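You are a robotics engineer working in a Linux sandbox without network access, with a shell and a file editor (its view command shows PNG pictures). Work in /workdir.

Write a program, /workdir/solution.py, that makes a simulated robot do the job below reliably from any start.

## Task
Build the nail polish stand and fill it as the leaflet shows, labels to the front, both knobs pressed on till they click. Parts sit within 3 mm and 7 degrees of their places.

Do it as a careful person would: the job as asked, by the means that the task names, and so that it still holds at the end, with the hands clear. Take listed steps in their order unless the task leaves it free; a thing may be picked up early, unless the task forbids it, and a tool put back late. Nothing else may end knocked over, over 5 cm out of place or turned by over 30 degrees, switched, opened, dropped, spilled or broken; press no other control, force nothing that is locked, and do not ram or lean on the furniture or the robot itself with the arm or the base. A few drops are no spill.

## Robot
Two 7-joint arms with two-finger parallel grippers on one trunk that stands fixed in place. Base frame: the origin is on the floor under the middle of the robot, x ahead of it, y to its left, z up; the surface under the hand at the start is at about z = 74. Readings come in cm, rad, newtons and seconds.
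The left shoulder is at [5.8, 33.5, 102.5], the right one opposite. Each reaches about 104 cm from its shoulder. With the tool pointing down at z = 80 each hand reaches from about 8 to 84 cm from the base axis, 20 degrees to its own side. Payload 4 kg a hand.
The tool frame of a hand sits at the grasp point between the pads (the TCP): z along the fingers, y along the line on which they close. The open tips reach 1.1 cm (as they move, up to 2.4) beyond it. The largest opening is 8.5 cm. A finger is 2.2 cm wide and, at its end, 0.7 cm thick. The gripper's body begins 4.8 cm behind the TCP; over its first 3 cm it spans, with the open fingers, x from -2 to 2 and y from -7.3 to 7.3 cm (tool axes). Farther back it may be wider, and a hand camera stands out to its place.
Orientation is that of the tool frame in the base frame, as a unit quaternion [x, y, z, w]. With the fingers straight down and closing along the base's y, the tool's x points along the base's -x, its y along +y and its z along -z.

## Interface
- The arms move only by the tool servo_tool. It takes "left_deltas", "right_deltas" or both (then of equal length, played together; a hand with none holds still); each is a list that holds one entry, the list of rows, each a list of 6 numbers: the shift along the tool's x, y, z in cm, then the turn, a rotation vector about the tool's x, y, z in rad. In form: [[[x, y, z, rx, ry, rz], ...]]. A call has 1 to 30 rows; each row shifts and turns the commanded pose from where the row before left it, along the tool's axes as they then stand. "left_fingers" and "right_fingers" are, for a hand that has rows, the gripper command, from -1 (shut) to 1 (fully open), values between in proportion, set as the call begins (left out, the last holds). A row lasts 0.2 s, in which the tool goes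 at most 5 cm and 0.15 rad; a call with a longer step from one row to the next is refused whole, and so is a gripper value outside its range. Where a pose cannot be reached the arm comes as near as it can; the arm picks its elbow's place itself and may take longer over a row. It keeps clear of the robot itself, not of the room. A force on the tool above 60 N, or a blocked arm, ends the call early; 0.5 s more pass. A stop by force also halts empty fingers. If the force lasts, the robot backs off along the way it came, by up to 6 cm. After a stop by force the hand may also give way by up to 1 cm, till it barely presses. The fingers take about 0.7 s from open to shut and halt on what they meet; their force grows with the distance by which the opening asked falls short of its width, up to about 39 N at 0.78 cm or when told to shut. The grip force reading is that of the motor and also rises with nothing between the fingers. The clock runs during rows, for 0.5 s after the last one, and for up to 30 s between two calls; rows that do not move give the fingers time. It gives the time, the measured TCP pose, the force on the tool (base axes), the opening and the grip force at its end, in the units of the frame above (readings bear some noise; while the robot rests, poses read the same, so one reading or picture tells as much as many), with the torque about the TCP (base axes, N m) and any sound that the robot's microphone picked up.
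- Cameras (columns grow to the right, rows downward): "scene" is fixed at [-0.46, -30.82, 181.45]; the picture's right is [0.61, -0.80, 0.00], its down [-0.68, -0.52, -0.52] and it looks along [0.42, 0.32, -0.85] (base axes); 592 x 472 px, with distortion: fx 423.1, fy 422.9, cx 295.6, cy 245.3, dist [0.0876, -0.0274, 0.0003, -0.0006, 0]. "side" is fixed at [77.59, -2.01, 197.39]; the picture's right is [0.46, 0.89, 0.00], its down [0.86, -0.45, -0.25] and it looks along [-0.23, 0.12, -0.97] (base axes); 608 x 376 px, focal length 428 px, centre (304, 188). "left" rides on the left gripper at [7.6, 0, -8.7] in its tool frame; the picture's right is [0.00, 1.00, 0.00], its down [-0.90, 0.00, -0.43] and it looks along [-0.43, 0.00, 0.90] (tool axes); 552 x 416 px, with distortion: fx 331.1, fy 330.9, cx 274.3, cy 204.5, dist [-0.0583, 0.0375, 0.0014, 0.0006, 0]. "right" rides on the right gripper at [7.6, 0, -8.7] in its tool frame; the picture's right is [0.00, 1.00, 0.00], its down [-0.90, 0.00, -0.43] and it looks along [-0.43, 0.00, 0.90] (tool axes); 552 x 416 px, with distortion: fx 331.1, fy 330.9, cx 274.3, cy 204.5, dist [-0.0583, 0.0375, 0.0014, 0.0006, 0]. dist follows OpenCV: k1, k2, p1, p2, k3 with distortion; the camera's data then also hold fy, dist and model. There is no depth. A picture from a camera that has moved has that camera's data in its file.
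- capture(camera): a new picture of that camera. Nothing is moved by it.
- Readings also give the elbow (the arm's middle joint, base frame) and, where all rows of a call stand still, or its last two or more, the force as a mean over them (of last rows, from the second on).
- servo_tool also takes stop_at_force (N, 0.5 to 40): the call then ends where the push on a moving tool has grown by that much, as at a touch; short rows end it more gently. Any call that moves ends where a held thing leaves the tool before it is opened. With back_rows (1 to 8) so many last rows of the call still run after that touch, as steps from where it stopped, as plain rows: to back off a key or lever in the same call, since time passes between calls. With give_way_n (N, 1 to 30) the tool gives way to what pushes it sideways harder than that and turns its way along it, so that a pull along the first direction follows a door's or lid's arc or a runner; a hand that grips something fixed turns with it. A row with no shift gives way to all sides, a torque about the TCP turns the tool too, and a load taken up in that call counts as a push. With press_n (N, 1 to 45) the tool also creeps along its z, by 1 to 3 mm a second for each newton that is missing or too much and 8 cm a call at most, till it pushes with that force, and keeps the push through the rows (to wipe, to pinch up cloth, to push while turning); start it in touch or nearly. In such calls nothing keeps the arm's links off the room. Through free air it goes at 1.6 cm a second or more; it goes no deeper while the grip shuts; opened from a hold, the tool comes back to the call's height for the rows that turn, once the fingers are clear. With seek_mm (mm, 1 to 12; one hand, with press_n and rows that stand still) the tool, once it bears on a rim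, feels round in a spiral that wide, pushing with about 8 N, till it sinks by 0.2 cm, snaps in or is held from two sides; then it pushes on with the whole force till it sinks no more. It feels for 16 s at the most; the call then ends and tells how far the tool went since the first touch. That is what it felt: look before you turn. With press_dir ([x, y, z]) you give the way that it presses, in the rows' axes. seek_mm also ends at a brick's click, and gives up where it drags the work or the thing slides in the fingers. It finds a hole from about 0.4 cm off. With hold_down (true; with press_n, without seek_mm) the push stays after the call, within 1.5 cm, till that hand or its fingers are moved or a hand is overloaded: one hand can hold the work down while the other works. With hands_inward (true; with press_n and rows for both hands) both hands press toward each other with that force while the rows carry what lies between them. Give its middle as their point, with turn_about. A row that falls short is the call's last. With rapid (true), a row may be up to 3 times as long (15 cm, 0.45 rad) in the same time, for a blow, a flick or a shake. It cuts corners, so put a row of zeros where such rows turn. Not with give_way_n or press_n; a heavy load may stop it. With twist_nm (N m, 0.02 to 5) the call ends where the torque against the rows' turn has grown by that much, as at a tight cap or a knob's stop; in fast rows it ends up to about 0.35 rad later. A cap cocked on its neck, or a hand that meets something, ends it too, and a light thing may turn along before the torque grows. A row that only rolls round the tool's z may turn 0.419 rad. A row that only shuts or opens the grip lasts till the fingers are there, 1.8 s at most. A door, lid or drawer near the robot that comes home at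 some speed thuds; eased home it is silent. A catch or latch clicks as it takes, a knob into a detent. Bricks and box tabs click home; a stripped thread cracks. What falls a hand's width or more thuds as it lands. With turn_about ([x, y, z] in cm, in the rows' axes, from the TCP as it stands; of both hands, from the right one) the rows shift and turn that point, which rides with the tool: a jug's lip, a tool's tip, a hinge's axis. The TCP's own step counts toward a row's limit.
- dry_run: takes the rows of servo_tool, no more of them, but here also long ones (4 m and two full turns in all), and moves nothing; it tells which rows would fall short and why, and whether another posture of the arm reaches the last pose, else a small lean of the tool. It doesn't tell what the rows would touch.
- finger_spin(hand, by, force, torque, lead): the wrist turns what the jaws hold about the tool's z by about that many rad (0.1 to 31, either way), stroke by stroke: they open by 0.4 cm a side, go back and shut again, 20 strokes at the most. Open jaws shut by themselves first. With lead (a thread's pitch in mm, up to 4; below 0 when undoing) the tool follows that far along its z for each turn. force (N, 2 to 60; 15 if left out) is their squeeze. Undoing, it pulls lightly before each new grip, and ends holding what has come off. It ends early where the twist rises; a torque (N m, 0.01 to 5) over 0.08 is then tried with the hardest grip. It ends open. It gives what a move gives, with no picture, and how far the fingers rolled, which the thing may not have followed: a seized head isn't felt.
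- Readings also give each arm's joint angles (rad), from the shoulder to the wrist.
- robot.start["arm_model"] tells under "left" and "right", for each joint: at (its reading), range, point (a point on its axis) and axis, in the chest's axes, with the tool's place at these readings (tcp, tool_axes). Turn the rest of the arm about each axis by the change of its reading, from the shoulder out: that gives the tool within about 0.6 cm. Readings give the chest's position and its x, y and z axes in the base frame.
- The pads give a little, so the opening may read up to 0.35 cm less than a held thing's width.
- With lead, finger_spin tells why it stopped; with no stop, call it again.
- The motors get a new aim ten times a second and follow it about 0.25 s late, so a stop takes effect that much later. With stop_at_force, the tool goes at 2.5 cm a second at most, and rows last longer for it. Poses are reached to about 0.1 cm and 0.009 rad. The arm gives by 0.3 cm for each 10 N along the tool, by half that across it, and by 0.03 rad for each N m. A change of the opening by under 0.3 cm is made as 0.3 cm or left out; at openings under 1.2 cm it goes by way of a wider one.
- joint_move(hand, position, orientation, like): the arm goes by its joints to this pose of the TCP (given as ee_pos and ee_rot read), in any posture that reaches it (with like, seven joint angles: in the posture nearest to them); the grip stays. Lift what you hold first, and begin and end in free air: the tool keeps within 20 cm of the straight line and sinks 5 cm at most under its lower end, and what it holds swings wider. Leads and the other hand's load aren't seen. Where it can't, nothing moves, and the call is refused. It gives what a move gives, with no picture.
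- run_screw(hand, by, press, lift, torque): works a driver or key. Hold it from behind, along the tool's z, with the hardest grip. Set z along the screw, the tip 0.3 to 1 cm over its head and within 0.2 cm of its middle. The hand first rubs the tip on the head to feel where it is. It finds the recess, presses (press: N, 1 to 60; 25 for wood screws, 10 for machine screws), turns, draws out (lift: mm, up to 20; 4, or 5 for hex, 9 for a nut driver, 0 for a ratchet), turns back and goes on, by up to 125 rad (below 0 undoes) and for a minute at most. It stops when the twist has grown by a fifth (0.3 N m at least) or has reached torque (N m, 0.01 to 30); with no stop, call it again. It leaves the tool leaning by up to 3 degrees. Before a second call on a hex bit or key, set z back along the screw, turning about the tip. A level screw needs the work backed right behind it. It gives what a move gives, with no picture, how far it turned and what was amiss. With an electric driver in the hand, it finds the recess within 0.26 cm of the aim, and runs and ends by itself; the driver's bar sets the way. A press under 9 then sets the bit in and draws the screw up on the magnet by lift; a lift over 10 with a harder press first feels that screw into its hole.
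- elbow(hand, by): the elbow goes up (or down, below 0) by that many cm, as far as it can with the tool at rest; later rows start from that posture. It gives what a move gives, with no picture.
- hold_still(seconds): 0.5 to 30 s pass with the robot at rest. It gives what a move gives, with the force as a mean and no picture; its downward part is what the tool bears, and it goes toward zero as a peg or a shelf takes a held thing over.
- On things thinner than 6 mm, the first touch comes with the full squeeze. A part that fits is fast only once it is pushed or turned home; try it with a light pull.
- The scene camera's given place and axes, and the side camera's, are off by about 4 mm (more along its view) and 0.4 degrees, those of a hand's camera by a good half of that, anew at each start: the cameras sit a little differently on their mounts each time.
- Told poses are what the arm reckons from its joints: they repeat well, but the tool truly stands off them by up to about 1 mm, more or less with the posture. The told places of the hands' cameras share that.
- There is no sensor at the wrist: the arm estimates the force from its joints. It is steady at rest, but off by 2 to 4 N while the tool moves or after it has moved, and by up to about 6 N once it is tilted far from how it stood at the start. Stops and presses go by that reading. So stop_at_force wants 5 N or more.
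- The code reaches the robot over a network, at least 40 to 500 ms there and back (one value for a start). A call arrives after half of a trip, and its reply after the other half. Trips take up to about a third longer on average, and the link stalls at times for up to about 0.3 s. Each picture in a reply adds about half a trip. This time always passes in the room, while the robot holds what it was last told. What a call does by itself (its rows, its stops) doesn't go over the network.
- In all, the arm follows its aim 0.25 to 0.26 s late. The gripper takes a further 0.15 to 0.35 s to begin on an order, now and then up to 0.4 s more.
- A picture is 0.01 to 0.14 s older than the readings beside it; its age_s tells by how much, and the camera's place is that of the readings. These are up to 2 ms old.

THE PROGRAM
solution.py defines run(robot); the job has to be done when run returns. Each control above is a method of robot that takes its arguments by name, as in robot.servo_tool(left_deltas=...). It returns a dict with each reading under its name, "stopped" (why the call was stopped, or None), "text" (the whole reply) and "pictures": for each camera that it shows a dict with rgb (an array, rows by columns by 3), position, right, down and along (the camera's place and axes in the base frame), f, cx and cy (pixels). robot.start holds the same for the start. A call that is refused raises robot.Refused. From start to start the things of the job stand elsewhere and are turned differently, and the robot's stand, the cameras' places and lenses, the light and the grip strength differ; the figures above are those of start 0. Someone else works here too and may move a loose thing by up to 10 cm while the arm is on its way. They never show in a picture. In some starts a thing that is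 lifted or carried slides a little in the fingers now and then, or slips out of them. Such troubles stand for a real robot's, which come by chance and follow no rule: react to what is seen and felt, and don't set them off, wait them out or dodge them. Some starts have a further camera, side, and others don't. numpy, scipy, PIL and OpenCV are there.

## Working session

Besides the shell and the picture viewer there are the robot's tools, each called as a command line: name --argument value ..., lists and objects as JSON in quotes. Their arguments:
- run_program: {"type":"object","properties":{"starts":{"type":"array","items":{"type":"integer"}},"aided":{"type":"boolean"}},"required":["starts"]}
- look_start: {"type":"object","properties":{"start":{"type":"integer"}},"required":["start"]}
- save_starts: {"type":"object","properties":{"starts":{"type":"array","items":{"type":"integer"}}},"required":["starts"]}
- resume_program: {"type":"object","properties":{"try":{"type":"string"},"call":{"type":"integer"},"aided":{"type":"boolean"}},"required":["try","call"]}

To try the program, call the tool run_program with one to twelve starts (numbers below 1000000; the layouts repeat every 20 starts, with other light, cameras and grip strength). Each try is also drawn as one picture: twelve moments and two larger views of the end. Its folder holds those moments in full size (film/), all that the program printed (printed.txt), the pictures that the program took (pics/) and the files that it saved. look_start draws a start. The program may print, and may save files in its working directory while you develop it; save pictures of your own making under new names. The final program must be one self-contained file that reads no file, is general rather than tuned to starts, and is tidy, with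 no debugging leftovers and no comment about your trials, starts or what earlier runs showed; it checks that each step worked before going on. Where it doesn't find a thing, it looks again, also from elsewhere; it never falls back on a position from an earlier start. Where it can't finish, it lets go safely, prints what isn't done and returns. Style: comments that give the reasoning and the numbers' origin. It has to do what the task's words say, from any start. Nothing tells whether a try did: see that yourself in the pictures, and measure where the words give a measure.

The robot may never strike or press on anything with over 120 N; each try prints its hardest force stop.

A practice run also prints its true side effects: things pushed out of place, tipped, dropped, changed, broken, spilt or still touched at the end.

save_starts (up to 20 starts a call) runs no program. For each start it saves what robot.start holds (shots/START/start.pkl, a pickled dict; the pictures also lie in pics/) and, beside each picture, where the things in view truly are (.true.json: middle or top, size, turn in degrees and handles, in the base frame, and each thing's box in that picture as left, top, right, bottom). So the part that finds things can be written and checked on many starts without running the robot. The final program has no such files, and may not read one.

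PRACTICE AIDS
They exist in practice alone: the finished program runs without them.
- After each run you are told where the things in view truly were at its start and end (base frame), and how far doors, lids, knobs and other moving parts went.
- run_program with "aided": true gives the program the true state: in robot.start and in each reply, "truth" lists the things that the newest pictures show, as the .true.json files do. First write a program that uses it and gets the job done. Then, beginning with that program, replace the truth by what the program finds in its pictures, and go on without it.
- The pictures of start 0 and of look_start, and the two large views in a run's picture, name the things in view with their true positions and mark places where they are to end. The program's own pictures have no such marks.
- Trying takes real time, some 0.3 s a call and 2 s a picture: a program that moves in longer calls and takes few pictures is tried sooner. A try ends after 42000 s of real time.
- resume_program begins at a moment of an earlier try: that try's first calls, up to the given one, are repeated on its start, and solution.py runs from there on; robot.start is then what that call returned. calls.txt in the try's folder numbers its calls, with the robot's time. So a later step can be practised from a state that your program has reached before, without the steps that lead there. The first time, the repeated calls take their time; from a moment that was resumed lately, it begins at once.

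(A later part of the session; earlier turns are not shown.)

```bash
cd /workdir && cat src/40_kit.py src/50_stock.py
```

```text
# ---------------------------------------------------------------- the leaflet

# Seen from the front, from left to right; the bottom row first.
ROWS = (("red", "orange", "yellow"), ("green", "blue", "purple", "pink"), ("brown", "grey", "black"))


class Seat:
    """A part's place in the stand; depth is how far above it the part first meets its bearers."""

    def __init__(self, shape, place, depth, bearers=(), colour=None):
        self.shape, self.depth, self.bearers, self.colour = shape, depth, bearers, colour
        self.pose = shift(place) @ shift(0, 0, BASE.high[2] - TONGUE)
        self.thing = None
        # Two points of the part that have to meet their counterparts.
        half = {SIDE: (0, 5.0), BOTTLE: (1.0, 1.0), KNOB: (0, 0)}.get(shape, (SIDE_X, 0))
        self.joints = np.outer((1, -1), (*half, 0))

    def __str__(self):
        return str(Thing(self.shape, self.pose, self.colour))

    def actual(self):
        """The place as the bearers really stand, which have some play in their own joints."""
        if not self.bearers:
            return self.pose
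        a, b = [apply(s.thing.pose @ inv(s.pose), point) - point for s, point in
                zip((self.bearers[0], self.bearers[-1]), apply(self.pose, self.joints + self.depth * Z))]
        twist = np.cross(self.joints[0], a - b)[2] / (2 * norm(self.joints[0]) ** 2 + 1e-9)
        return shift((a + b) / 2 * (1, 1, 0)) @ self.pose @ turn(twist * Z)


def leaflet():
    """The seats in the leaflet's order."""
    sides = [Seat(SIDE, (x, 0, 0), TONGUE) for x in (SIDE_X, -SIDE_X)]
    tiers = [Seat(shape, (0, y, z), PEG_HEIGHT, sides) for shape, y, z in zip((TIER3, TIER4, TIER3), STEP_Y, STEP_Z)]
    rail = Seat(RAIL, (0, RAIL_Y, NOTCH_FLOOR - 2.5), NOTCH_LIP - NOTCH_FLOOR + 2.5, sides)
    bottles = [Seat(BOTTLE, (x, STEP_Y[i], STEP_Z[i] + WELL_FLOOR), TIER3.high[2] - WELL_FLOOR, [tiers[i]], colour)
               for i in (2, 1, 0) for x, colour in zip(well_places(len(ROWS[i])), ROWS[i])]
    header = Seat(HEADER, (0, DOWEL_Y, POST_TOP), DOWEL_TOP - POST_TOP, sides)
    top = POST_TOP + HEADER.high[2]
    knobs = [Seat(KNOB, (side.pose[0, 3], DOWEL_Y, top), DOWEL_TOP - top, [side]) for side in sides]
    return [*sides, *tiers, rail, *bottles, header, *knobs]


# ---------------------------------------------------------------- grasps

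Grasp = collections.namedtuple("Grasp", "width pose cost")      # pose: the tool's, in the part's frame


def pads(width):
    """Where the pads bear on a thing of that width, in the tool frame."""
    return shift(0, 0, tip_reach(width) - 0.6)


def from_above(width, point, heading, lean, cost=0.0):
    """A grasp in which the fingers' lowest corner is level with the point."""
    corner = 1.1 * abs(np.sin(lean * DEG)) + 0.6 * np.cos(lean * DEG)
    return Grasp(width, tool_pose(point + corner * Z, heading * DEG, lean * DEG) @ inv(pads(width)), cost + abs(lean) / 30)


def grasps(shape):
    """The ways to hold a part that is the right way up; leaning the hand adds to the reach."""
    product = itertools.product
    if shape is SIDE:       # by the top step, over its centre of mass, the camera over the steps
        return [from_above(BOARD, (0, y, 7.3), 90, lean, 2.6 - y) for y, lean in ((2.6, 10), (2.6, 20), (2.6, 30), (1.4, 0))]
    if shape is BOTTLE:     # by the cap, the camera facing the label
        return [from_above(1.5, (0, 0, 4.4), 90 + a, lean, abs(a) / 30)
                for a, lean in product((7.5, -7.5, 22.5, -22.5), (0, 10, 20, 30, -10, -20))]
    if shape is KNOB:
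        return [from_above(2.2, (0, 0, 0.25), a, lean) for a, lean in product(range(0, 360, 30), (0, 15))]
    # Long parts are held a little off their middle, so that the camera sees one of their joints.
    width, z = 2 * shape.high[1], max(0.2, shape.high[2] - 2.2)
    return [from_above(width, (-way * x, 0, z), 90 - 90 * way, lean, abs(x - 1.5) / 5)
            for way, x, lean in product((1, -1), (1.5, 0, 3, -1.5, -3), (0, 15, -15, 25, -25))]


def pinches(shape):
    """Where a part can be pinched however it lies: (point, the fingers' line, width, cost)."""
    if shape is BOTTLE:
        return ([((0, 0, z), line, 2.6, abs(z - 2.2)) for z in (1.4, 2.2, 2.8) for line in (X, Y)]
                + [((0, 0, z), apply(turn(a * DEG * Z), X), 1.45, z - 3) for z in (5.4, 6.4) for a in range(0, 180, 15)]
                + [(BOTTLE.middle, Z, BOTTLE.high[2], 4)])
    if shape is KNOB:
        return [((0, 0, z), line, 2.2, z + cost) for z in (1.0, 1.35) for line, cost in ((X, 0), (Y, 1), (Z, 3))]
    if shape is SIDE:       # the farther from its centre of mass, the more it sags
        return [((0, y, z), line, width, np.hypot(y - 2.6, z - 6) / 3) for y, z, line, width in
                ((7.1, 12.2, Y, 3.6), (DOWEL_Y, 15, Y, 2.07), (STEP_Y[0], 3.05, Z, 3.9),
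                 (2.6, 7.9, X, BOARD), (7.2, 6, X, BOARD), (2.6, 1.7, X, BOARD))]
    return [(shape.middle + x * X, line, (shape.high - shape.low) @ line, abs(x) / 3)
            for x in span(7.5, 1.5) for line in (Y, Z)]


def hand_meets(boxes, tool, opening, margin):
    """Whether the hand touches one of the boxes; its pose is given in their frame."""
    return within(apply(tool, hand_points(opening)), boxes, margin).any()


def rests_on(shape, tool, width, up):
    """Whether a part can be set on the table with that side up by a hand that holds it so."""
    if shape is SIDE and abs(up[0]) + abs(tool[0, 1]) < 0.9:    # on edge, it has to be held by its faces to be plumb
        return False
    return (abs(tool[:3, 1] @ up) < 0.15 and tool[:3, 2] @ up < -np.cos(62 * DEG)
            and (apply(tool, hand_points(width)) @ up).min() > (shape.skin @ up).min() + 0.05)


def same_looks(shape):
    """The turns about the upright that leave a part looking the same."""
    return [turn(a * DEG * Z) for a in range(0, 360, {SIDE: 360, BOTTLE: 360, KNOB: 90}.get(shape, 180))]


def label_evidence(views, bottle, known):
    """Above 0 where the pictures show a label on the bottle's front, below 0 where they show none.

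    The label, 1.15 to 2.9 cm up, is compared with the polish over and under it, which has the
    same light, in the channel where the polish is darkest. Print and blur leave at least three
    tenths of the contrast between white and polish; gloss on a bare face gives two at the most.
    """
    channel = np.argmin(COLOURS[bottle.colour])
    full = np.log(COLOURS["white"][channel] / COLOURS[bottle.colour][channel])
    points, evidence = grid(span(0.6, 0.15), [-1.3], (0.65, 3.22, 1.5, 1.75, 2.0, 2.25, 2.5)), 0.0
    for view in views:
        eye = apply(inv(bottle.world(view)), view.camera()[:3, 3]) - (0, -1.3, 2.0)
        pixels_per_cm = view.focal[0] * -eye[1] / norm(eye) ** 2
        colours = view.colours(apply(bottle.world(view), points), known)
        if pixels_per_cm > 2 and len(colours) == len(points):
            rows = colours[:, channel].reshape(-1, 7).mean(0) + 1
            contrast = np.log(rows[2:].mean() / rows[:2].mean()) / full
            evidence += (pixels_per_cm - 1.5) * np.clip(contrast / 0.22 - 1, -1, 1)
    return evidence


def likeness(view, bottle, known):
    """How well light and dark on a bottle that faces the camera agree with its white cap and label."""
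    eye = apply(inv(bottle.world(view)), view.camera()[:3, 3])
    axis = grid(span(0.3, 0.3), [0], np.arange(1.6, 7.3, 0.2))
    points = np.vstack([grid(np.linspace(-1.1, 1.1, 9), [-1.3], np.arange(0.35, 3.4, 0.2)),
                        axis[~rays_hit(axis, eye, box(1.3, (-1.35, -1.25), (0, 3.7))[None], 0)]])
    white = rays_hit(points, eye, np.array([box(0.92, (-1.32, -1.28), (1.26, 2.92)), box(0.65, 0.65, (4.12, 7.6))]), 0)
    channel, others = np.argmin(COLOURS[bottle.colour]), [t for t in known if t is not bottle]
    light, dark = [np.log(view.colours(apply(bottle.world(view), points[part]), others)[:, channel] + 10)
                   for part in (white, ~white)]
    if min(len(light), len(dark)) < 5:
        return 0.0
    return np.corrcoef(np.r_[light, dark], np.repeat((1, 0), (len(light), len(dark))))[0, 1]


# ---------------------------------------------------------------- taking stock

OVERHEAD = 107.0    # the TCP's height from which a hand camera sees half the table's depth

# Where the left hand looks from (x, y, heading, lean); the right one mirrors it. Opposite
# headings also show how the cameras sit on their mounts.
STATIONS = np.array([(48, 46, 20, -8), (48, 27, 0, -8), (48, 8, 0, -8), (46, 14, 90, -10),
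                     (38, 8, 180, -10), (38, 27, 180, -10), (38, 46, 180, -10)])
DETOURS = ((0, 0, 0, 0), (7, -9, -15, 8), (-4, 9, 15, 0))       # from one survey to the next


class Surveyor(Cell):
    """Finds the stand and the parts, with the hand cameras alone: they see best and are always there."""

    def __init__(self, robot):
        super().__init__(robot)
        self.seats = leaflet()
        self.base = self.rack = None
        self.lettering = None       # the header's, as it stood at first
        self.laid_out = None        # the outline of where the kit lay at first, which is sure to be table

    def fitted(self):
        return [s.thing for s in self.seats if s.thing]

    def frame(self):
        """The boards that are already in the stand."""
        return [t for t in self.fitted() if t.shape not in (BOTTLE, KNOB)]

    def loose(self):
        return [t for t in self.things if t.parent is None and t.shape not in (BASE, RACK)]

    def lacking(self):
        """Shape and colour of each part whose place isn't known."""
        wanted, known = [collections.Counter((a.shape, a.colour) for a in group) for group in (self.seats, self.things)]
        return list((wanted - known).elements())

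    def make_way(self, arm):
        for other in self.arms:
            if other is not arm and norm(other.aim[:3, 3] - other.rest[:3, 3]) > 1:
                other.travel(other.rest)

    def survey(self, detour):
        views = []
        for arm in self.arms:
            self.make_way(arm)
            for x, y, heading, lean in STATIONS + detour:
                arm.travel(tool_pose((x, y * arm.sign, OVERHEAD), heading * DEG * arm.sign, lean * DEG))
                views.append(self.look(arm))
        return views

    def take_stock(self):
        """Finds the stand and all other parts anew; while some are lacking, from other places too."""
        views = []
        for detour in DETOURS:
            views = self.survey(detour) + views
            if self.find_stand(views):
                if self.rack is None and not self.fitted():
                    self.find_laid_out(views)
                self.find_strays(views)
                note('STOCK', self.readings['clock'], len(self.things), [(s.name, c) for s, c in self.lacking()])
                if not self.lacking() or detour is DETOURS[-1]:
                    return
        raise Trouble("the base is not to be seen")

    def calibrate(self, views, things, reaches):
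        freedom = {t: on_a_level(t) for t in things}
        freedom.update({v.sway: [0.03] * 3 + [0.0005] * 3 for v in views})
        if not self.fitted():
            freedom.update({v.mount: [0.3] * 3 + [0.006] * 3 for v in views})
        share = fit(views, things, freedom, self.things, reaches)
        note('calibrate', round(share, 2), *[sv(m.pose) for m in self.mounts.values()])

    def find_stand(self, views):
        guesses = [pose for _, pose in candidates(views, BASE, resting(BASE), [], True)[:2]]
        if self.base:
            base, before = self.base, self.base.pose
        elif guesses:
            # Broad parts can be found with the cameras as told, and then show how these really sit.
            planks = [Thing(PLANK, pose) for _, pose in candidates(views, PLANK, resting(PLANK), [], True)[:3]]
            base, before = Thing(BASE, guesses[0]), guesses[0]
            self.calibrate(views, [base, *planks], (10, 6, 3))
        else:
            return False
        # The bare base fits either way round: its front is taken to face the robot, or else the left.
        guesses = [pose @ spin for pose in (before, *guesses) for spin in same_looks(BASE)
                   if self.fitted() or (pose @ spin)[:3, 1] @ (X - 0.6 * Y) > 0]
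        share = best_fit(views, base, guesses, on_a_level(base), [base, *self.fitted()], self.frame())
        note('stand', round(share, 2), sv(before, base.pose))
        if share < FOUND:
            base.pose = before
            return False
        self.base = base
        return True

    def in_place(self, views, seat):
        """Whether the pictures leave no reason to think that the seat's part has left it."""
        thing, before = seat.thing, seat.thing.pose
        share = fit(views, [thing], {thing: [0.1] * 3 + [0.02] * 3}, self.things, unseen=1.0)
        off = norm(apply(thing.pose, seat.joints) - apply(seat.pose, seat.joints)).max()
        note('  in place', seat, round(share, 2), round(off, 2))
        thing.pose = before
        # A part that isn't down in its joint is off by the joint's depth, 0.9 cm or more.
        return share > 0.68 and off < 0.5 or seat.shape is KNOB     # a knob that has clicked is fast

    def find_laid_out(self, views):
        """Finds the parts as the kit is laid out: all upright, the white boards in their rack."""
        self.things = [self.base]

        def find(shapes, level=TABLE):
            count = sum(shape in shapes for shape, _ in self.lacking())
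            ways = [(s, resting(s, level)) for s in shapes]
            found = sightings(views, ways, self.things, self.cards <= TABLE, count) if count else []
            self.things += found
            return found

        boards = find([HEADER]) + find([TIER3, TIER4])
        racked = find([SIDE], TABLE + 0.7) + find([RAIL], TABLE + 0.5)
        self.calibrate(views, [self.base, *boards, *racked], (4, 2, 2))
        if len(racked) == 3:
            middle = np.mean([t.pose[:3, 3] for t in racked], axis=0)
            self.rack = Thing(RACK, shift(*middle[:2], TABLE) @ turn(yaw_of(racked[0].pose) * Z))
            self.cards = cards_relief(views, self.things)
        self.things += [self.rack] * bool(self.rack)
        names = [colour for _, colour in self.lacking() if colour]
        bottles = find([BOTTLE])
        if bottles:
            colours = np.array([polish_colour(nearest_views(views, b), b, self.things) for b in bottles])
            for name, i in zip(*linear_sum_assignment([polish_gap(colours, n) for n in names])):
                bottles[i].colour = names[name]
                self.face_label(views, bottles[i])
        find([KNOB])
        self.laid_out = Delaunay(np.vstack([t.points()[:, :2] for t in self.things]))
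        if boards and boards[0].shape is HEADER:
            self.lettering = lettering(views, boards[0])

    def find_strays(self, views):
        """Finds the parts that are not where they were last known to be."""
        strays = self.find_lacking(views)
        # Only now is it known what these hide of the others.
        for seat in self.seats:
            if seat.thing and not self.in_place(views, seat):
                self.things.remove(seat.thing)
                seat.thing = None
        for thing in [t for t in self.loose() if t not in strays]:
            if noted('  still', fit(nearest_views(views, thing), [thing], {thing: on_a_level(thing)}, self.things, unseen=1.0)) < FOUND:
                self.things.remove(thing)
        for thing in strays + self.find_lacking(views):
            self.examine(thing)

    def find_lacking(self, views):
        found = []
        for shape, colour in sorted(self.lacking(), key=lambda part: -part[0].radius):
            found += self.find_anyhow(views, shape, colour)
        return found

    def evidence(self, views, thing):
        """Rates poses that look much alike."""
        evidence = edge_evidence(views, thing, self.things)
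        if thing.shape is KNOB:
            evidence += 15 * hole_evidence(views, thing, self.things)
        if thing.shape is HEADER and self.lettering is not None:
            evidence += 50 * noted('      letters', lettering(views, thing) @ self.lettering)
        return evidence

    def plausible(self, views, thing):
        if thing.shape is BOTTLE:
            polish = polish_colour(views, thing, self.things)
            if polish_gap(polish, thing.colour) > min(polish_gap(polish, name) for name in sum(ROWS, ())) + 0.05:
                return False
        return (thing.middle()[2] > TABLE and len(views) > 1
                and not any(overlap(thing, t) for t in self.things if t.shape is not RACK))

    def find_anyhow(self, views, shape, colour):
        """Seeks a part in whatever pose; returns it in a list, which is empty if it isn't found."""
        points, rated = probes(shape, colour), []
        volumes = {c: votes(views, c, self.things, self.cards) for c in points}
        for _ in range(4):
            tried = []
            for score, pose in swarm(shape, points, volumes):
                thing = Thing(shape, pose, colour)
                where, near = thing.points()[::5], nearest_views(views, thing)
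                if len(tried) < 3 and score > 0.3 and all(norm(where[:, None] - w).min(1).max() > 2 for w in tried):
                    tried.append(where)
                    best_fit(near, thing, [pose @ t for t in look_alikes(shape)], anyhow(shape), self.things,
                             rate=lambda _: self.evidence(near, thing))
                    share = fit(near, [thing], {thing: anyhow(shape)}, self.things)
                    note('   ', thing, round(score, 2), round(share, 2), thing.middle(), thing.pose[2, :3], len(near))
                    # From afar a knob's outline is too small to tell; its colour is its own.
                    if (score > 0.5 if shape is KNOB else share > 0.7) and self.plausible(near, thing):
                        rated.append((share + score / 2, thing))
            if rated:
                self.things.append(max(rated, key=lambda r: r[0])[1])
                return self.things[-1:]
            if not tried:
                break
            for cell in ((tried[0] - ROOM_CORNER) / VOXEL).round().astype(int):
                volumes[PAINT[shape]][tuple(slice(max(c - 3, 0), max(c + 4, 0)) for c in cell)] = 0
        return []

    def examine(self, stray):
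        """Finds a stray part again from near by, with its colour and which way round it lies."""
        note('AROUND', stray, stray.middle())
        views = self.look_around(stray)
        self.things.remove(stray)
        for thing in self.find_anyhow(views, stray.shape, stray.colour):
            tilt = np.cross(Z, thing.pose[2, :3])
            if thing.pose[2, 2] > 0 and norm(tilt * thing.shape.levers) < 0.3:      # within the fit's error
                thing.pose = thing.pose @ thing.shape.turned(tilt)
            if thing.shape is BOTTLE:
                self.face_label(views, thing)
            note('FALLEN', thing, thing.middle(), thing.pose[2, :3])
            self.claim_seat(thing)

    def claim_seat(self, thing):
        """Counts a part as fitted if it has dropped into its own place."""
        for seat, spin in itertools.product(self.seats, same_looks(thing.shape)):
            if (seat.thing, thing.parent, seat.shape, seat.colour) == (None, None, thing.shape, thing.colour):
                off = norm(apply(self.base.world() @ seat.pose @ spin, seat.shape.skin) - thing.points())
                if off.max() < 0.4 and seat.shape is not KNOB and all(s.thing for s in seat.bearers):
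                    seat.thing, thing.pose, thing.parent = thing, seat.actual(), self.base

    def look_around(self, thing):
        """Pictures of a thing from all round, each as near and as slanting as the hand can take it."""
        arm = self.left if thing.middle()[1] > 0 else self.right
        self.make_way(arm)
        views, relief = [], self.relief(1.2)
        for heading in np.arange(0, 360, 72) * DEG * arm.sign:
            poses = [tool_pose(thing.middle(), heading, lean * DEG) @ shift(0.25 * far - 7.6, 0, 8.7 - far)
                     for lean in (30, 15, 0) for far in 1.5 * thing.shape.radius + np.arange(15, 30, 3)]
            for pose in poses:
                if arm.strain(pose) < 0.95 and relief.lack(apply(pose, arm.points())) < -1.2:
                    arm.travel(pose)
                    views.append(self.look(arm))
                    break
        return views

    def face_label(self, views, bottle):
        """Turns the bottle's frame so that its front is the face most likely to bear the label.

        Returns whether the label is sure to be on the face that was the front before.
        """
        others = [t for t in self.things if t is not bottle]
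        faces = [Thing(BOTTLE, bottle.pose @ turn(a * DEG * Z), bottle.colour) for a in (0, 90, 180, 270)]
        bottle.labels += [label_evidence(views, face, others) for face in faces]
        note('faces', bottle.colour, bottle.labels)
        # Among faces not yet seen, the one toward the robot is the easiest to look at.
        best = np.argmax(bottle.labels + [0.1 * face.pose[0, 1] for face in faces])
        bottle.pose, bottle.labels = faces[best].pose, np.roll(bottle.labels, -best)
        bottle.marked = best == 0 and bottle.labels[0] > 0.7
        return bottle.marked

    def fit_stand(self, view):
        """Follows the stand, which slides easily, and the play of its boards."""
        freedom = {t: [0.02] * 3 + [0.002, 0.008 if t.shape is SIDE else 0.002, 0.002] for t in self.frame()}
        freedom[self.base] = [0.3, 0.3, 0.04, 0.001, 0.001, 0.03]
        before = {t: t.pose for t in freedom}
        share = fit([view], list(freedom), freedom, self.things)
        note('  stand', round(share, 2), sv(before[self.base], self.base.pose)[[0, 1, 2, 5]], 'lean', np.array([sv(s.pose, s.thing.pose)[4] for s in self.seats[:2] if s.thing]))
        if share < 0.7:     # a stand that has slid along one of its axes still has half its edges in place
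            for thing, pose in before.items():
                thing.pose = pose
            raise Trouble("the stand is not where it was")
```

```bash
cd /workdir && cat src/60_handle.py src/70_job.py
```

```text
# ---------------------------------------------------------------- picking up and putting down

HOVER = 7.0         # above a grasp, the camera sees the whole part between the open fingers
TOUCH = 8.0         # N; the force reading wanders by up to 4 N in free air


def lookout(thing, grasp):
    """Where the hand looks at a thing before it takes it; a label shows better from farther back."""
    return shift(HOVER * Z) @ thing.world() @ shift(0, -3.0 * (thing.shape is BOTTLE), 0) @ grasp.pose


def way_out(tool):
    """The steepest way up on which a thing between the open fingers stays clear of both."""
    return unit(Z - tool[2, 1] * tool[:3, 1])


class Handler(Surveyor):
    def plan(self, things, seat):
        """The best arm, thing, grasp, opening and turn that suit both ends of the way, or None."""
        here, options = self.relief(0.2), []
        for arm, thing, grasp, spin in itertools.product(self.arms, things, grasps(seat.shape), same_looks(seat.shape)):
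            start, end = thing.world() @ grasp.pose, self.base.world() @ seat.pose @ spin @ grasp.pose
            strain = max(map(arm.strain, (start, lookout(thing, grasp), end, shift((seat.depth + 4) * Z) @ end)))
            if strain < 1:
                turning = abs(arm.unwound(start)[3] - arm.unwound(end)[3])
                cost = grasp.cost + 10 * max(0, strain - 0.92) + turning / 10 + norm((start - end)[:3, 3]) / 100
                options.append((cost + norm((start - arm.aim)[:3, 3]) / 200, arm, thing, grasp, spin))
        for arm, thing, grasp, spin in self.ranked(options):
            end = self.base.world() @ seat.pose @ spin @ grasp.pose
            if here.lack(apply(end, hand_points(grasp.width + 1.0))) < 0:
                for opening in grasp.width + np.array([1.8, 1.2, 0.7]):
                    if here.lack(apply(thing.world() @ grasp.pose, hand_points(opening))) < 0:
                        return arm, thing, grasp, opening, spin
        return None

    def seize(self, arm, thing, grasp, opening, share):
        """Closes in on a thing of whose outline the hand has just seen that share; returns whether it holds it."""
        pose = thing.world() @ grasp.pose
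        arm.reckon()
        if arm.move(pose, stride=0.5, stop_at_force=TOUCH):
            if norm((arm.world() - pose)[:3, 3]) > 0.3:
                return False
            arm.rise(0.2)
        arm.grip(0)
        note('grip', arm.read('grip_width'), arm.read('grasp_force'), sv(pose, arm.world()))
        before = thing.pose
        now = noted('closed', fit([self.look(arm)], [thing], {thing: [0.15, 0.15, 0.05, 0.02, 0.02, 0.1]}, self.things))
        thing.pose = before
        if abs(arm.read("grip_width") - grasp.width) > 0.4 or now < share - 0.25:
            arm.grip(opening)
            return False
        thing.pose = arm.hold = inv(arm.world()) @ thing.world()
        thing.parent, arm.load = arm, thing
        return True

    def pick(self, arm, thing, grasp, opening, share):
        pose = thing.world() @ grasp.pose
        above = shift(HOVER * way_out(pose)) @ pose
        arm.grip(opening)
        arm.move(above)
        if not self.seize(arm, thing, grasp, opening, share):
            arm.move(above)
            raise Trouble(f"the fingers missed the {thing}")
        if arm.rise(2.0, stride=0.5):
            raise Trouble(f"the {thing} did not come up")

    def fit_load(self, view, arm):
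        """Finds how the load lies in the fingers; returns the share of its outline that was found."""
        load = arm.load
        pivot = pads(arm.read("grip_width"))
        # The pads leave a load free to slide between them and to swing; a round cap may also turn.
        # Rail and header show little but their long edges, which say next to nothing about a swing.
        spread = {BOTTLE: [0.1, 0.1, 0.03, 0.01, 0.05, 0.15], KNOB: [0.2, 0.1, 0.03, 0.003, 0.03, 0.003],
                  RAIL: [0.1, 0.1, 0.05, 0.01, 0.002, 0.02], HEADER: [0.1, 0.1, 0.05, 0.01, 0.002, 0.02]}
        spread = spread_about(inv(arm.hold) @ pivot, spread.get(load.shape, [0.1, 0.1, 0.05, 0.01, 0.02, 0.02]))

        def rate(share):
            """A label's print has edges enough to hold a wrong fit, so its light and dark count too."""
            return share * (likeness(view, load, self.things) if load.shape is BOTTLE else 1.0)

        firm = best_fit([view], load, [arm.hold], spread, self.things)
        note('  load', round(firm, 2), sv(inv(pivot) @ load.pose @ inv(arm.hold) @ pivot), round(rate(1), 2))
        if firm < 0.85 or norm(apply(load.pose - arm.hold, load.shape.middle)) > 0.2:
            # What hangs right under the pads doesn't swing when it slides.
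            firm, swings = rate(firm), [0] if load.shape in (BOTTLE, KNOB) else span(0.24, 0.12)
            guesses = [shift(-slide * arm.world()[2, :3]) @ pivot @ turn(swing * Y) @ inv(pivot) @ arm.hold
                       for slide, swing in grid(np.arange(-0.9, 3.4, 0.3), swings)]
            slid = best_fit([view], load, guesses, spread * (1, 1, 6, 1, 1, 1), self.things, rate=rate)
            note('  loose', round(firm, 2), round(slid, 2), sv(inv(pivot) @ load.pose @ inv(arm.hold) @ pivot))
            if slid > 1.12 * firm > 0:
                note('SLID')
                arm.hold = load.pose
        return best_fit([view], load, [arm.hold], spread, self.things)

    def let_go(self, arm, pose, parent):
        arm.load.pose, arm.load.parent, arm.load = pose, parent, None
        arm.grip(arm.read("grip_width") + 1.0)
        arm.rise(HOVER, stride=1.5)
        arm.grip(WIDE)

    def open_spots(self, arm, lying):
        """Poses for the arm's load, lying as given, on the bare table; those with most room first."""
        thing, relief, options = arm.load, self.relief(0.8), []
        room = ndimage.distance_transform_edt(relief.heights <= TABLE, MAP_CELL / 3)
        places = grid(np.arange(26, 66, 2), span(56, 2), [0])
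        for yaw in np.arange(0, 360, 15) * DEG:
            points = (apply(turn(yaw * Z) @ lying, thing.shape.skin[::5]) + places[:, None]).reshape(-1, 3)
            clear = room[tuple(relief.cells(points).T)] * (self.laid_out.find_simplex(points[:, :2]) >= 0)
            clear = np.minimum(clear.reshape(len(places), -1).min(1), 8)
            for place, free in zip(places, clear):
                if free > clear.max() / 3:
                    pose = shift(place) @ turn(yaw * Z) @ lying
                    tool = pose @ inv(thing.pose)
                    strain = max(arm.strain(tool), arm.strain(shift(HOVER * Z) @ tool))
                    if strain < 1:
                        cost = 20 * max(0, strain - 0.9) - free / 2 + norm((tool - arm.aim)[:3, 3]) / 20
                        options.append((cost + abs(arm.unwound(tool)[3] - arm.heading) / 4, pose, tool))
        hand = hand_points(arm.read("grip_width") + 1.0)
        return (pose for pose, tool in self.ranked(options) if relief.lack(apply(tool, hand)) < 0.3)

    def resting_place(self, arm):
        """Where to put the load: as near upright as the hold allows, and best where it can be fetched from."""
        thing, tool = arm.load, inv(arm.load.pose)
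        up = max((Z, X, -X, Y, -Y, -Z),
                 key=lambda u: rests_on(thing.shape, tool, arm.read("grip_width"), u) * (3 + 2 * u[2]) - tool[:3, 2] @ u)
        lying = resting(thing.shape, TABLE, np.pi * X if up[2] < 0 else np.cross(up, Z) * np.pi / 2)
        spots = list(itertools.islice(self.open_spots(arm, lying), 150))
        if not spots:
            raise Trouble(f"there is no room for the {thing}")
        seat = next(s for s in self.seats if (s.thing, s.shape, s.colour) == (None, thing.shape, thing.colour))
        return next((p for p in spots if up[2] > 0 and self.plan([Thing(thing.shape, p)], seat)), spots[0])

    def put_down(self, arm):
        pose = self.resting_place(arm)
        note('DOWN', arm.load, apply(pose, arm.load.shape.middle), pose[2, :3])
        arm.travel(shift(3.5 * Z) @ pose @ inv(arm.load.pose))
        arm.rise(-3.7, stride=0.2, stop_at_force=TOUCH)
        self.let_go(arm, pose, None)


# ---------------------------------------------------------------- setting fallen parts right

MEETING = (45, 0, 107)      # where the hands pass a part between them, well above the stand


class Tidier(Handler):
    def holds(self, thing):
        """The ways to pick a thing up as it lies: (arm, grasp, opening); the best for standing it up first."""
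        relief, pose, options = self.relief(0.2, without=thing), thing.world(), []
        for (point, line, width, cost), way, lean in itertools.product(pinches(thing.shape), (1, -1), span(50, 10)):
            across = way * pose[:3, :3] @ line
            down = unit(across[2] * across - Z)
            tool = pose_of(apply(pose, point), np.c_[np.cross(across, down), across, down]) @ turn(lean * DEG * Y)
            if abs(across[2]) > 0.7 or tool[2, 2] > -0.55:
                continue
            for opening in np.minimum(width + np.array([1.8, 1.0]), WIDE):
                hand = apply(tool @ inv(pads(width)), np.vstack([hand_points(width), hand_points(opening)]))
                lift = max(0, relief.lack(hand) + 0.15)
                raised = shift(lift * way_out(tool)) @ tool @ inv(pads(width))
                grasp = Grasp(width, inv(pose) @ raised, cost + 2 * lift + (lean / 45) ** 2 + (width + 1.8 - opening))
                # The tips have to get past the middle of a round body; a bottle's flat faces are higher.
                if lift < (1.1 if width == 2.6 else 0.45) and not hand_meets(thing.shape.boxes, grasp.pose, width + 0.9, 0.1):
                    slant = (np.arccos(-0.999 * grasp.pose[2, 2]) / (45 * DEG)) ** 2
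                    slant += 6 * (not rests_on(thing.shape, grasp.pose, width, Z))
                    for arm in self.arms:
                        strain = max(arm.strain(raised), arm.strain(shift(HOVER * Z) @ raised))
                        if strain < 1:
                            options.append((grasp.cost + slant + 20 * max(0, strain - 0.9), arm, grasp, opening))
        return self.ranked(options)

    def meeting(self, giver, shape, held):
        """How a board in the giver's grasp can be offered for a grasp from above: (its pose, that grasp) or None."""
        taker, options = self.other(giver), []
        hand = np.concatenate([PALM, finger_boxes(held.width), finger_boxes(min(held.width + 1.5, WIDE))])
        for grasp in grasps(shape):
            apart = held.pose[:3, 2] - grasp.pose[:3, 2]
            if norm(apart) < 1.2 or any(hand_meets(hand, inv(held.pose) @ grasp.pose @ shift(-back * Z), grasp.width + 2.5, 0.4)
                                        for back in (0, 3, 6)):
                continue
            facing = pose_of((0, 0, 0), Rotation.align_vectors([-giver.sign * Y], [unit(apart)])[0].as_matrix())
            for angle in np.arange(0, 360, 15) * DEG:
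                pose = shift(MEETING) @ turn(angle * Y) @ facing @ shift(-(held.pose + grasp.pose)[:3, 3] / 2)
                tools = (giver, pose @ held.pose), (taker, pose @ grasp.pose)
                if all(a.strain(t) < 0.97 and t[2, 2] < 0.2 and 0 < a.winding(a.unwound(t)) < 320 * DEG for a, t in tools):
                    options.append((grasp.cost + sum(t[2, 2] + abs(t[0, 2]) for _, t in tools), pose, grasp))
        return next(iter(self.ranked(options)), None)

    def hand_over(self, giver, pose, grasp):
        taker, thing, opening = self.other(giver), giver.load, grasp.width + 2.5
        note('HAND', thing, giver.name, (pose @ inv(thing.pose))[:3, 2], (pose @ grasp.pose)[:3, 2])
        giver.travel(pose @ inv(thing.pose))
        ready = pose @ grasp.pose @ shift(-10 * Z)
        taker.travel(shift(15 * taker.sign * Y) @ ready)
        taker.travel(ready)
        view, pivot = self.look(taker), pads(giver.read("grip_width"))
        guesses = [pivot @ turn(sag * Y) @ inv(pivot) @ giver.hold for sag in span(0.6, 0.05)]
        share = best_fit([view, self.look(giver)], thing, guesses, anyhow(thing.shape, 0.3), [])
        note('  offered', round(share, 2), sv(inv(pivot) @ thing.pose @ inv(giver.hold) @ pivot))
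        held = Grasp(giver.read("grip_width"), inv(thing.pose), 0)
        taker.grip(opening)
        if (share < FOUND or taker.move(thing.world() @ grasp.pose @ shift(-HOVER * Z))
                or not self.seize(taker, thing, grasp, opening, fit([view], [thing], {}, [], (2,)))):
            self.withdraw(taker)
            raise Trouble(f"the {thing} could not be handed over")
        giver.load = None
        giver.grip(held.width + 1.5)
        self.withdraw(giver)

    def withdraw(self, arm):
        back = arm.aim @ shift(-10 * Z)
        arm.move(back, shift(15 * arm.sign * Y) @ back, stride=2.0)
        arm.grip(WIDE)
        arm.travel(arm.rest)

    def relay(self, thing):
        """Brings a thing to an open spot and as near upright as one go can; returns False if no hold suits."""
        if thing.shape is KNOB:     # it is round, so its x axis may be taken to be the level one
            thing.pose = thing.pose @ turn(np.arctan2(-thing.pose[2, 0], thing.pose[2, 1]) * Z)
        holds = self.holds(thing)
        if not holds:
            return False
        (arm, grasp, opening), meeting = holds[0], None
        if thing.shape not in (BOTTLE, KNOB) and not rests_on(thing.shape, grasp.pose, grasp.width, Z):
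            passes = ((hold, self.meeting(hold[0], thing.shape, hold[1])) for hold in holds[:80])
            (arm, grasp, opening), meeting = next((p for p in passes if p[1]), (holds[0], None))
        pose = thing.world() @ grasp.pose
        note('RELAY', thing, arm.name, grasp.width, opening, grasp.pose[:3, 3], pose[:3, 2])
        self.make_way(arm)
        arm.travel(shift(HOVER * way_out(pose)) @ pose)
        share = noted('  there', fit([self.look(arm)], [thing], {thing: on_a_level(thing, 0.2, 0.03)}, self.things))
        if share < 0.5:
            raise Trouble(f"the {thing} is not where it was")
        self.pick(arm, thing, grasp, opening, share)
        if meeting:
            self.hand_over(arm, *meeting)
        self.put_down(thing.parent)
        self.examine(thing)
        return True

    def free(self, thing):
        """Relays the thing, or if it is hemmed in, the nearest neighbour that can be moved."""
        near = sorted(self.loose(), key=lambda t: norm(t.points()[::5, None] - thing.points()[::5]).min())
        if not any(self.relay(t) for t in near[:4]):
            raise Trouble(f"the hands find no hold on the {thing}")

    def untidy(self):
        """The loose parts that aren't upright or that lie on the stand."""
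        over_base = box(*BASE.high[:2], (0, 50))[None]
        return [t for t in self.loose()
                if t.pose[2, 2] < 0.9995 or within(apply(inv(self.base.pose), t.points()), over_base, -0.3).any()]

    def tidy(self):
        for _ in range(3 * len(self.untidy()) + 3):
            if not self.untidy():
                return
            self.free(max(self.untidy(), key=lambda t: t.middle()[2]))
        raise Trouble("a part does not stay upright")


# ---------------------------------------------------------------- the job

class Job(Tidier):
    def hover_over(self, seat):
        """Where a part waits for a look: above its seat, and clear in front of steps and posts."""
        return self.base.world() @ shift(0, -1.6, seat.depth + 2.5) @ seat.pose

    def fetch(self, seat):
        """Picks up a part for the seat. Returns the arm that holds it."""
        for _ in range(10):
            self.tidy()
            things = [t for t in self.loose() if (t.shape, t.colour) == (seat.shape, seat.colour)]
            if not things:
                raise Trouble(f"the {seat} is not to be seen")
            plan = self.plan(things, seat)
            if plan is None:
                self.free(things[0])
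                continue
            arm, thing, grasp, opening, spin = plan
            self.make_way(arm)
            arm.travel(lookout(thing, grasp))
            view, before = self.look(arm), thing.pose
            share = settle([view], thing, self.things)
            note('pre', arm.name, round(share, 2), sv(before, thing.pose), 'grasp', grasp.pose[:3, 2], opening)
            if share < FOUND:
                raise Trouble(f"the {seat} is not where it was")
            if seat.shape is not BOTTLE or self.face_label([view], thing):
                self.pick(arm, thing, grasp, opening, share)
                thing.pose = arm.hold = thing.pose @ inv(spin)
                return arm
        raise Trouble(f"the {seat} can't be taken the right way round")

    def measure(self, arm):
        """Finds the stand and the hand's load anew, both in the same picture."""
        view = self.look(arm)
        if self.fit_load(view, arm) < 0.5:
            raise Trouble(f"the {arm.load} has shifted in the fingers")
        self.fit_stand(view)

    def miss(self, thing, seat):
        """How far each joint of the thing is from its place, in the stand's axes."""
        return apply(inv(self.base.world() @ seat.actual()) @ thing.world(), seat.joints) - seat.joints

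    def align(self, arm, seat, offset):
        """Brings the load over its joint; returns whether it got there without a touch.

        The arm stops anywhere within a millimetre, which is twice the joints' play, so it steps
        aside and comes back until the readings say that it has stopped well.
        """
        goal = self.base.world() @ shift(offset + (seat.depth + 0.35) * Z) @ seat.actual() @ inv(arm.load.pose)
        above, front = shift(0.4 * Z) @ goal, -self.base.world()[:3, 1]
        for attempt in range(16):
            aside = shift(0.5 * front) @ above @ turn(np.sin(attempt * np.arange(2, 5)) * DEG)
            if arm.move(aside, above, above, goal, stride=1.0, stop_at_force=TOUCH):
                return False
            arm.reckon()
            miss = np.abs(self.miss(arm.load, seat) - offset)[:, :2].max()
            if miss < (0.045 if seat.shape is BOTTLE else 0.03) + 0.002 * attempt:
                break
        note('    align', attempt, round(miss, 3))
        return True

    def lower(self, arm, seat):
        """Lowers the load into its seat; where it meets a rim, it tries again in a widening spiral."""
        for attempt in range(12):
            self.measure(arm)
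            offset = apply(turn(2.4 * attempt * Z), 0.055 * np.sqrt(max(attempt - 1, 0)) * X)
            if self.align(arm, seat, offset):
                f = arm.read('force')
                arm.rise(-0.1 - self.miss(arm.load, seat)[:, 2].mean(), stride=0.2, stop_at_force=TOUCH)
                note('lowered', self.miss(arm.load, seat).ravel(), np.subtract(arm.read('force'), f))
                self.measure(arm)
                note('SEEN', attempt, self.miss(arm.load, seat).ravel())
                miss = np.abs(self.miss(arm.load, seat))
                if miss.mean(0).max() < 0.35 and miss.max() < seat.depth / 2:
                    return
            arm.rise(max(seat.depth + 1.5 - self.miss(arm.load, seat)[:, 2].min(), 1.0), stride=0.5)
        raise Trouble(f"the {seat} does not go in")

    def press_home(self, arm):
        """Presses a knob no harder than it takes to make it click; returns whether it did."""
        for force in (15, 25, 35, 45):
            if "snap" not in self.sounds:
                w = arm.world()
                arm.press(force)
                note('press', force, self.sounds, arm.read('force'), self.readings.get(arm.name + '_mean force'), (arm.world() - w)[:3, 3], self.readings['clock'])
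        return "snap" in self.sounds

    def insert(self, arm, seat):
        arm.travel(self.hover_over(seat) @ inv(arm.load.pose))
        self.sounds = ""
        self.lower(arm, seat)
        if seat.shape is KNOB and not self.press_home(arm):
            raise Trouble("the knob does not click")
        seat.thing = arm.load
        self.let_go(arm, seat.actual(), self.base)
        view = self.look(arm)
        self.fit_stand(view)
        if not self.in_place([view], seat):
            raise Trouble(f"the {seat} did not stay in its place")
        note('PLACED', seat, self.readings['clock'])

    def inspect(self):
        """Looks at the whole stand from the front, with both dowels in sight."""
        poses = [self.base.world() @ tool_pose((0, DOWEL_Y, DOWEL_TOP), 90 * DEG, lean * DEG) @ shift(4, 0, -11)
                 for lean in (25, 35, 15, 45, 0)]
        arm, pose = min(((a, p) for p in poses for a in self.arms), key=lambda o: max(o[0].strain(o[1]), 0.95))
        self.make_way(arm)
        arm.travel(pose)
        view = self.look(arm)
        self.fit_stand(view)
        for seat in self.seats:
            if seat.thing and not self.in_place([view], seat):
                raise Trouble(f"the {seat} is not in its place")

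    def build(self):
        for seat in self.seats:
            if seat.thing is None:
                note('==', seat)
                if seat.shape is HEADER:
                    self.inspect()
                self.insert(self.fetch(seat), seat)
        self.inspect()

    def empty_hands(self):
        for arm in sorted(self.arms, key=lambda a: a.load is not None):
            if arm.load:
                self.make_way(arm)
                self.put_down(arm)
            arm.rise(max(0.0, OVERHEAD - arm.aim[2, 3]))
            arm.grip(WIDE)

    def work(self):
        """Builds the stand. After any trouble it looks at everything anew, while that gets it further."""
        for arm in self.arms:
            arm.unfold()
        most, setbacks = 0, 0
        while setbacks < 2:
            try:
                self.empty_hands()
                self.take_stock()
                self.build()
                break
            except (Trouble, self.robot.Refused) as trouble:
                print(f"Looking anew: {trouble}.")
                note('TROUBLE', trouble, self.readings['clock'])
                setbacks = 1 if len(self.fitted()) > most else setbacks + 1
                self.whim = 0.3 * (setbacks - 1)
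                most = max(most, len(self.fitted()))
        self.empty_hands()
        self.make_way(None)
        left = [str(s) for s in self.seats if s.thing is None]
        print("Not in place: " + ", ".join(left) if left else "The stand is built and filled.")


def run(robot):
    Job(robot).work()
```

```bash
cd /workdir && cat dev/aid.py dev/mkres.py dev/fallen.py dev/drop.py dev/sum.py dev/sub.py tmp/t3.py dev/x_knob.py dev/show2.py; ls runs | tail -30
```

```text
# ---- development aids (never part of the final program)
import pickle,time,sys
np.set_printoptions(precision=3,suppress=True,linewidth=200,floatmode='fixed')
KIND={'stand base':BASE,'stepped side':SIDE,'back rail':RAIL,'header sign':HEADER,'three-well tier':TIER3,'four-well tier':TIER4,'sealed polish':BOTTLE}
LOG=[]; TAG=['']; _TXT=[]
def note(*a):
    _TXT.append(' '.join(str(x) for x in a))
def save_log(extra=None):
    pickle.dump(LOG,open('log.pkl','wb')); open('notes.txt','w').write('\n'.join(_TXT)+'\n')
def sv(a,b=None):
    s=step_between(np.eye(4),a) if b is None else step_between(a,b)
    return np.r_[s[:3],s[3:]/DEG]
def from_truth(T):
    return [Thing(KIND[t['name']],shift(t['centre'])@turn(t['yaw']*DEG*Z)@shift(-KIND[t['name']].middle)) for t in T if t['name'] in KIND]
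def dump_things(c):
    return [(t.shape.name,t.colour,t.pose.copy(),None if t.parent is None else t.parent.name if t.parent in c.arms else 'base') for t in c.things]
def _look(s,arm):
    if s.laid_out is not None and not TAG[0]: TAG[0]='x'; pickle.dump(dict(cards=s.cards.astype(np.float32),lettering=s.lettering,laid_out=s.laid_out.points[np.unique(s.laid_out.convex_hull)]),open('first.pkl','wb'))
    r=s.robot.capture(camera=arm.name); p=r['pictures'][arm.name]
    d=dict(tag=sys._getframe(1).f_code.co_name,picture=p,name=arm.name,tools={a.name:a.world() for a in s.arms},openings={a.name:a.read('grip_width') for a in s.arms},q=arm.read('joint angles'),truth=r.get('truth'),things=dump_things(s),mounts={k:m.pose.copy() for k,m in s.mounts.items()})
    LOG.append(d); note('  pic',len(LOG)-1,arm.name,d['tag'])
    v=View(p,arm.name,s.mounts[arm.name],d['tools'],d['openings']); v.index=len(LOG)-1
    return v
Cell.look=_look
_run=run
def run(robot):
    try: _run(robot)
    except Exception:
        import traceback; note(traceback.format_exc()); print(traceback.format_exc()[-300:])
    finally: save_log()
_call=Cell.call
def _c(s,control,**k):
    r=_call(s,control,**k); snd={a:b for a,b in s.readings.items() if 'sound' in a or 'heard' in a}
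    if r or snd: note('  !',s.readings['clock'],sys._getframe(1).f_code.co_name,r,snd or '')
    return r
Cell.call=_c
def noted(tag,x):
    note(tag,np.round(x,2)); return x
# mkres.py RUN_START PIC [extra.py..]: solution.py that starts with the state known at that picture of that run (for resume_program)
import sys; A=sys.argv[1:]
exec(open('/workdir/dev/fallen.py').read())
import base64,zlib
d=run_dir(A[0].replace('_','_start')); L=pickle.load(open(d+'/log.pkl','rb')); l=L[int(A[1])]
try: first=pickle.load(open(d+'/first.pkl','rb'))
except FileNotFoundError: j=stocked(d); first=dict(cards=j.cards.astype(np.float32),lettering=j.lettering,laid_out=j.laid_out.points[np.unique(j.laid_out.convex_hull)])
blob=base64.b64encode(zlib.compress(pickle.dumps((l['things'],l['mounts'],first))))
s=''.join(open(f).read() for f in sorted(glob.glob('/workdir/src/*.py'))+['/workdir/dev/aid.py'])
s+=f'''
import base64,zlib
_init=Job.__init__
def _i(j,robot):
    _init(j,robot); T,M,first=pickle.loads(zlib.decompress(base64.b64decode({blob!r})))
    SH={{s.name:s for s in(BASE,SIDE,TIER3,TIER4,RAIL,HEADER,KNOB,BOTTLE,RACK)}}; j.__dict__.update(first); j.laid_out=Delaunay(j.laid_out)
    for n,c,p,par in T:
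        if par not in(None,'base'): continue
        t=Thing(SH[n],p,c); j.things.append(t)
        if t.shape is BASE: j.base=t
        if t.shape is RACK: j.rack=t
        if par: t.parent=j.base; t.marked=True; min(j.seats,key=lambda s:norm(s.pose[:3,3]-p[:3,3])).thing=t
    for k in M: j.mounts[k].pose=M[k]
Job.__init__=_i
'''+''.join(open(f).read() for f in A[2:])
open('/workdir/solution.py','w').write(s)
# offline: the state before the last survey of a run + that survey
exec(open('/workdir/dev/stock.py').read().split("if __name__=='__main__':\n  for")[0])
def scene_of(r,first=None):
    d=run_dir(r.replace('_','_start')); j=stocked(d); j.laid=[Thing(t.shape,t.pose) for t in j.things]
    L=pickle.load(open(d+'/log.pkl','rb')); L=L[first:first+14] if first else L[-14:]
    j.mounts={n:Camera() for n in('left','right')}; V=[]
    for l in L:
        v=View(l['picture'],l['name'],j.mounts[l['name']],l['tools'],l['openings']); v.log=l; V.append(v)
    for k in j.mounts: j.mounts[k].pose=L[0]['mounts'][k]
    j.things=things_of([x for x in L[0]['things'] if x[3] in(None,'base')]); j.base=j.things[0]; j.rack=[t for t in j.things if t.shape is RACK][0]
    for t in j.things:
        if t.parent is not None: min(j.seats,key=lambda s:norm(s.pose[:3,3]-t.pose[:3,3])).thing=t
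    return j,V
# ---- development only: lets go of the load on the way, to practise the recovery
DROP={'at':None}
_servo=Arm.servo
def _dservo(s,rows,**o):
    if DROP['at'] is None or s.load is None or o: return _servo(s,rows,**o)
    k=DROP['at']
    if k>=len(rows): DROP['at']=k-len(rows); return _servo(s,rows)
    DROP['at']=None
    if k: _servo(s,rows[:k])
    note('FALLEN forced',s.load,s.load.middle())
    _servo(s,rows[k:k+2],**{f'{s.name}_fingers':(s.read('grip_width')+.5)/4.25-1})
    return 'the held thing left the tool'
Arm.servo=_dservo
def arm_drop(job,arm,seat,fraction):
    DROP['at']=int(fraction*(len(arm.rows(arm.route(job.hover_over(seat)@inv(arm.load.pose)),3.0)[0])-1))
# short digest of runs' notes
import sys,glob,re,numpy as np
for d in sorted(sum([glob.glob(f'/workdir/runs/{r}*') for r in sys.argv[1:]],[])):
    L=open(d+'/notes.txt').read().split('\n'); print('--',d.split('/')[-1]); seat=pic=''; o=[]
    for l in L:
        w=l.split()
        if not w: continue
        if w[0]=='==': seat=' '.join(w[1:]).replace(' bottle','').replace('-well tier','')
        elif w[0]=='pic': pic=w[1]
        elif w[0]=='stand' and float(w[1])<.8 or w[0]=='load' and float(w[1])<.8 or w[0]=='closed' and float(w[1])<.8: o.append(f'{seat}:{w[0]} {w[1]}@{pic}')
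        elif w[0]=='pre' and float(w[2])<.8: o.append(f'{seat}:pre {w[2]}@{pic}')
        elif w[0]=='in' and (float(w[-2])<.7 or float(w[-1])>.3): o.append(f'in {w[2]} {w[-2]} {w[-1]}@{pic}')
        elif w[0]=='SEEN' and int(w[1])>0: o.append(f'{seat}:try{w[1]}')
        elif w[0]=='SLID': o.append(f'{seat}:SLID@{pic}')
        elif w[0]=='press': o.append(' '.join(w[:3]) if w[2].startswith('snap') else 'p')
        elif w[0] in('TROUBLE','STOCK','RELAY','HAND','DOWN','FALLEN') or 'Error' in l: o.append('\n'+l[:150]+'@'+pic)
    print(' | '.join(o))
def sub(p,*pairs):
    s=open(p).read()
    for a,b in pairs:
        assert s.count(a)==1,(p,a,s.count(a))
        s=s.replace(a,b)
    open(p,'w').write(s)
def between(p,a,b,new):
    s=open(p).read(); i=s.index(a); j=s.index(b,i) if b else len(s)
    open(p,'w').write(s[:i]+new+s[j:])
exec(open('/workdir/dev/fallen.py').read())
ims=[]
def note(*a):
    if VERB or str(a[0]).split()[:1] in(['FALLEN'],['polish']): print(*a,flush=True)
def noted(t,x):
    if 'still' in t and x<.8: print(t,round(x,2),end='')
    return x
for a in [x for x in sys.argv[1:] if x[0]!='-']:
    r,*f=a.split(':'); j,V=scene_of(r,*map(int,f)); t0=time.time()
    j.look_around=lambda t:nearest_views(V,t)
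    print(r,j.find_stand(V)); j.find_strays(V); print([(s.name,c) for s,c in j.lacking()],round(time.time()-t0))
def _work(s):
    [a.unfold() for a in s.arms]; V=s.survey(DETOURS[0]); K=[]
    for t in s.loose():
        if fit(V,[t],{},s.things,(2,))<.65: s.things.remove(t)
    for _ in range(2):
      for shape,colour in sorted(s.lacking(),key=lambda l:(-l[0].radius,l[1] in('grey','black'))):
        if colour not in(None,'yellow') or _ and shape is not SIDE: continue
        t=find_anyhow(V,shape,colour,s.things,s.cards)
        if t: s.things.append(t)
    for t in s.loose():
        if t.shape in(KNOB,HEADER): note('AROUND',t,t.middle()); s.look_around(t)
Job.work=_work
# show2.py cols scale run:idx ... : overlay with the things as known at the NEXT picture if 'n' is appended
exec(open('/workdir/dev/show.py').read().split("if __name__")[0])
C={}; ims=[]
for a in sys.argv[3:]:
    r,i=a.split(':'); nxt=i.endswith('n'); raw=i.endswith('r'); i=int(i.rstrip('nr'))
    if r not in C: C[r]=load(run_dir(r.replace('_','_start'))+'/log.pkl')
    V,M=C[r]
    for k in M: M[k].pose=V[-1].log['mounts'][k]
    im=draw(V[i],[] if raw else [t for t in things_of(V[i+nxt].log['things']) if t.shape is not RACK],float(sys.argv[2])); cv2.putText(im,f'{a} {V[i].tag}',(4,14),0,.5,(0,255,255),1); ims.append(im)
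sheet(ims,int(sys.argv[1]))
012_start23
012_start26
013_start29
013_start30
013_start32
013_start34
013_start36
013_start37
013_start39
014_start0
014_start41
014_start42
014_start46
014_start54
014_start57
015_start14
016_start24
016_start25
016_start27
017_start61
017_start68
017_start75
017_start78
018_start56
018_start68
018_start75
018_start78
019_start68
020_start68
021_start78
```

```bash
cd /workdir && sed -i 's/while setbacks < 2:/while setbacks < 3:/' src/70_job.py && time python3 dev/mkres.py 018_56 -1 && tail -3 runs/018_start56/calls.txt && ls runs/018_start56 && cat dev/x_drops.py
```

```text
414 837.6 s capture
415 841.0 s servo_tool
416 841.1 s capture
calls.txt
film
film.png
log.pkl
notes.txt
pics
printed.txt
solution.py
stock.pkl
def _work(s):
    rng=np.random.default_rng(int(abs(s.readings['left_ee_pos'][0])*100))
    [a.unfold() for a in s.arms]; s.take_stock()
    frame_first=s.base.pose[0,3]>50
    order=s.seats if frame_first else s.seats[::-1][:3]+s.seats[:6]
    if frame_first: order=order[:6]+order[16:][::-1]+order[6:16]
    for i,seat in enumerate(order):
        note('==',seat)
        try:
            arm=s.fetch(seat)
            if not(frame_first and (i<6 or seat.colour in('brown','green'))): arm_drop(s,arm,seat,rng.uniform(0.1,1))
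            s.insert(arm,seat)
        except (Trouble,RuntimeError) as e:
            note('TROUBLE',e)
            for a in s.arms:
                if a.load: s.things.remove(a.load)
                a.load=None
            s.empty_hands()
    note('STOCK'); s.survey(DETOURS[0])
Job.work=_work
real	0m1.023s
user	0m1.042s
sys	0m0.156s
```

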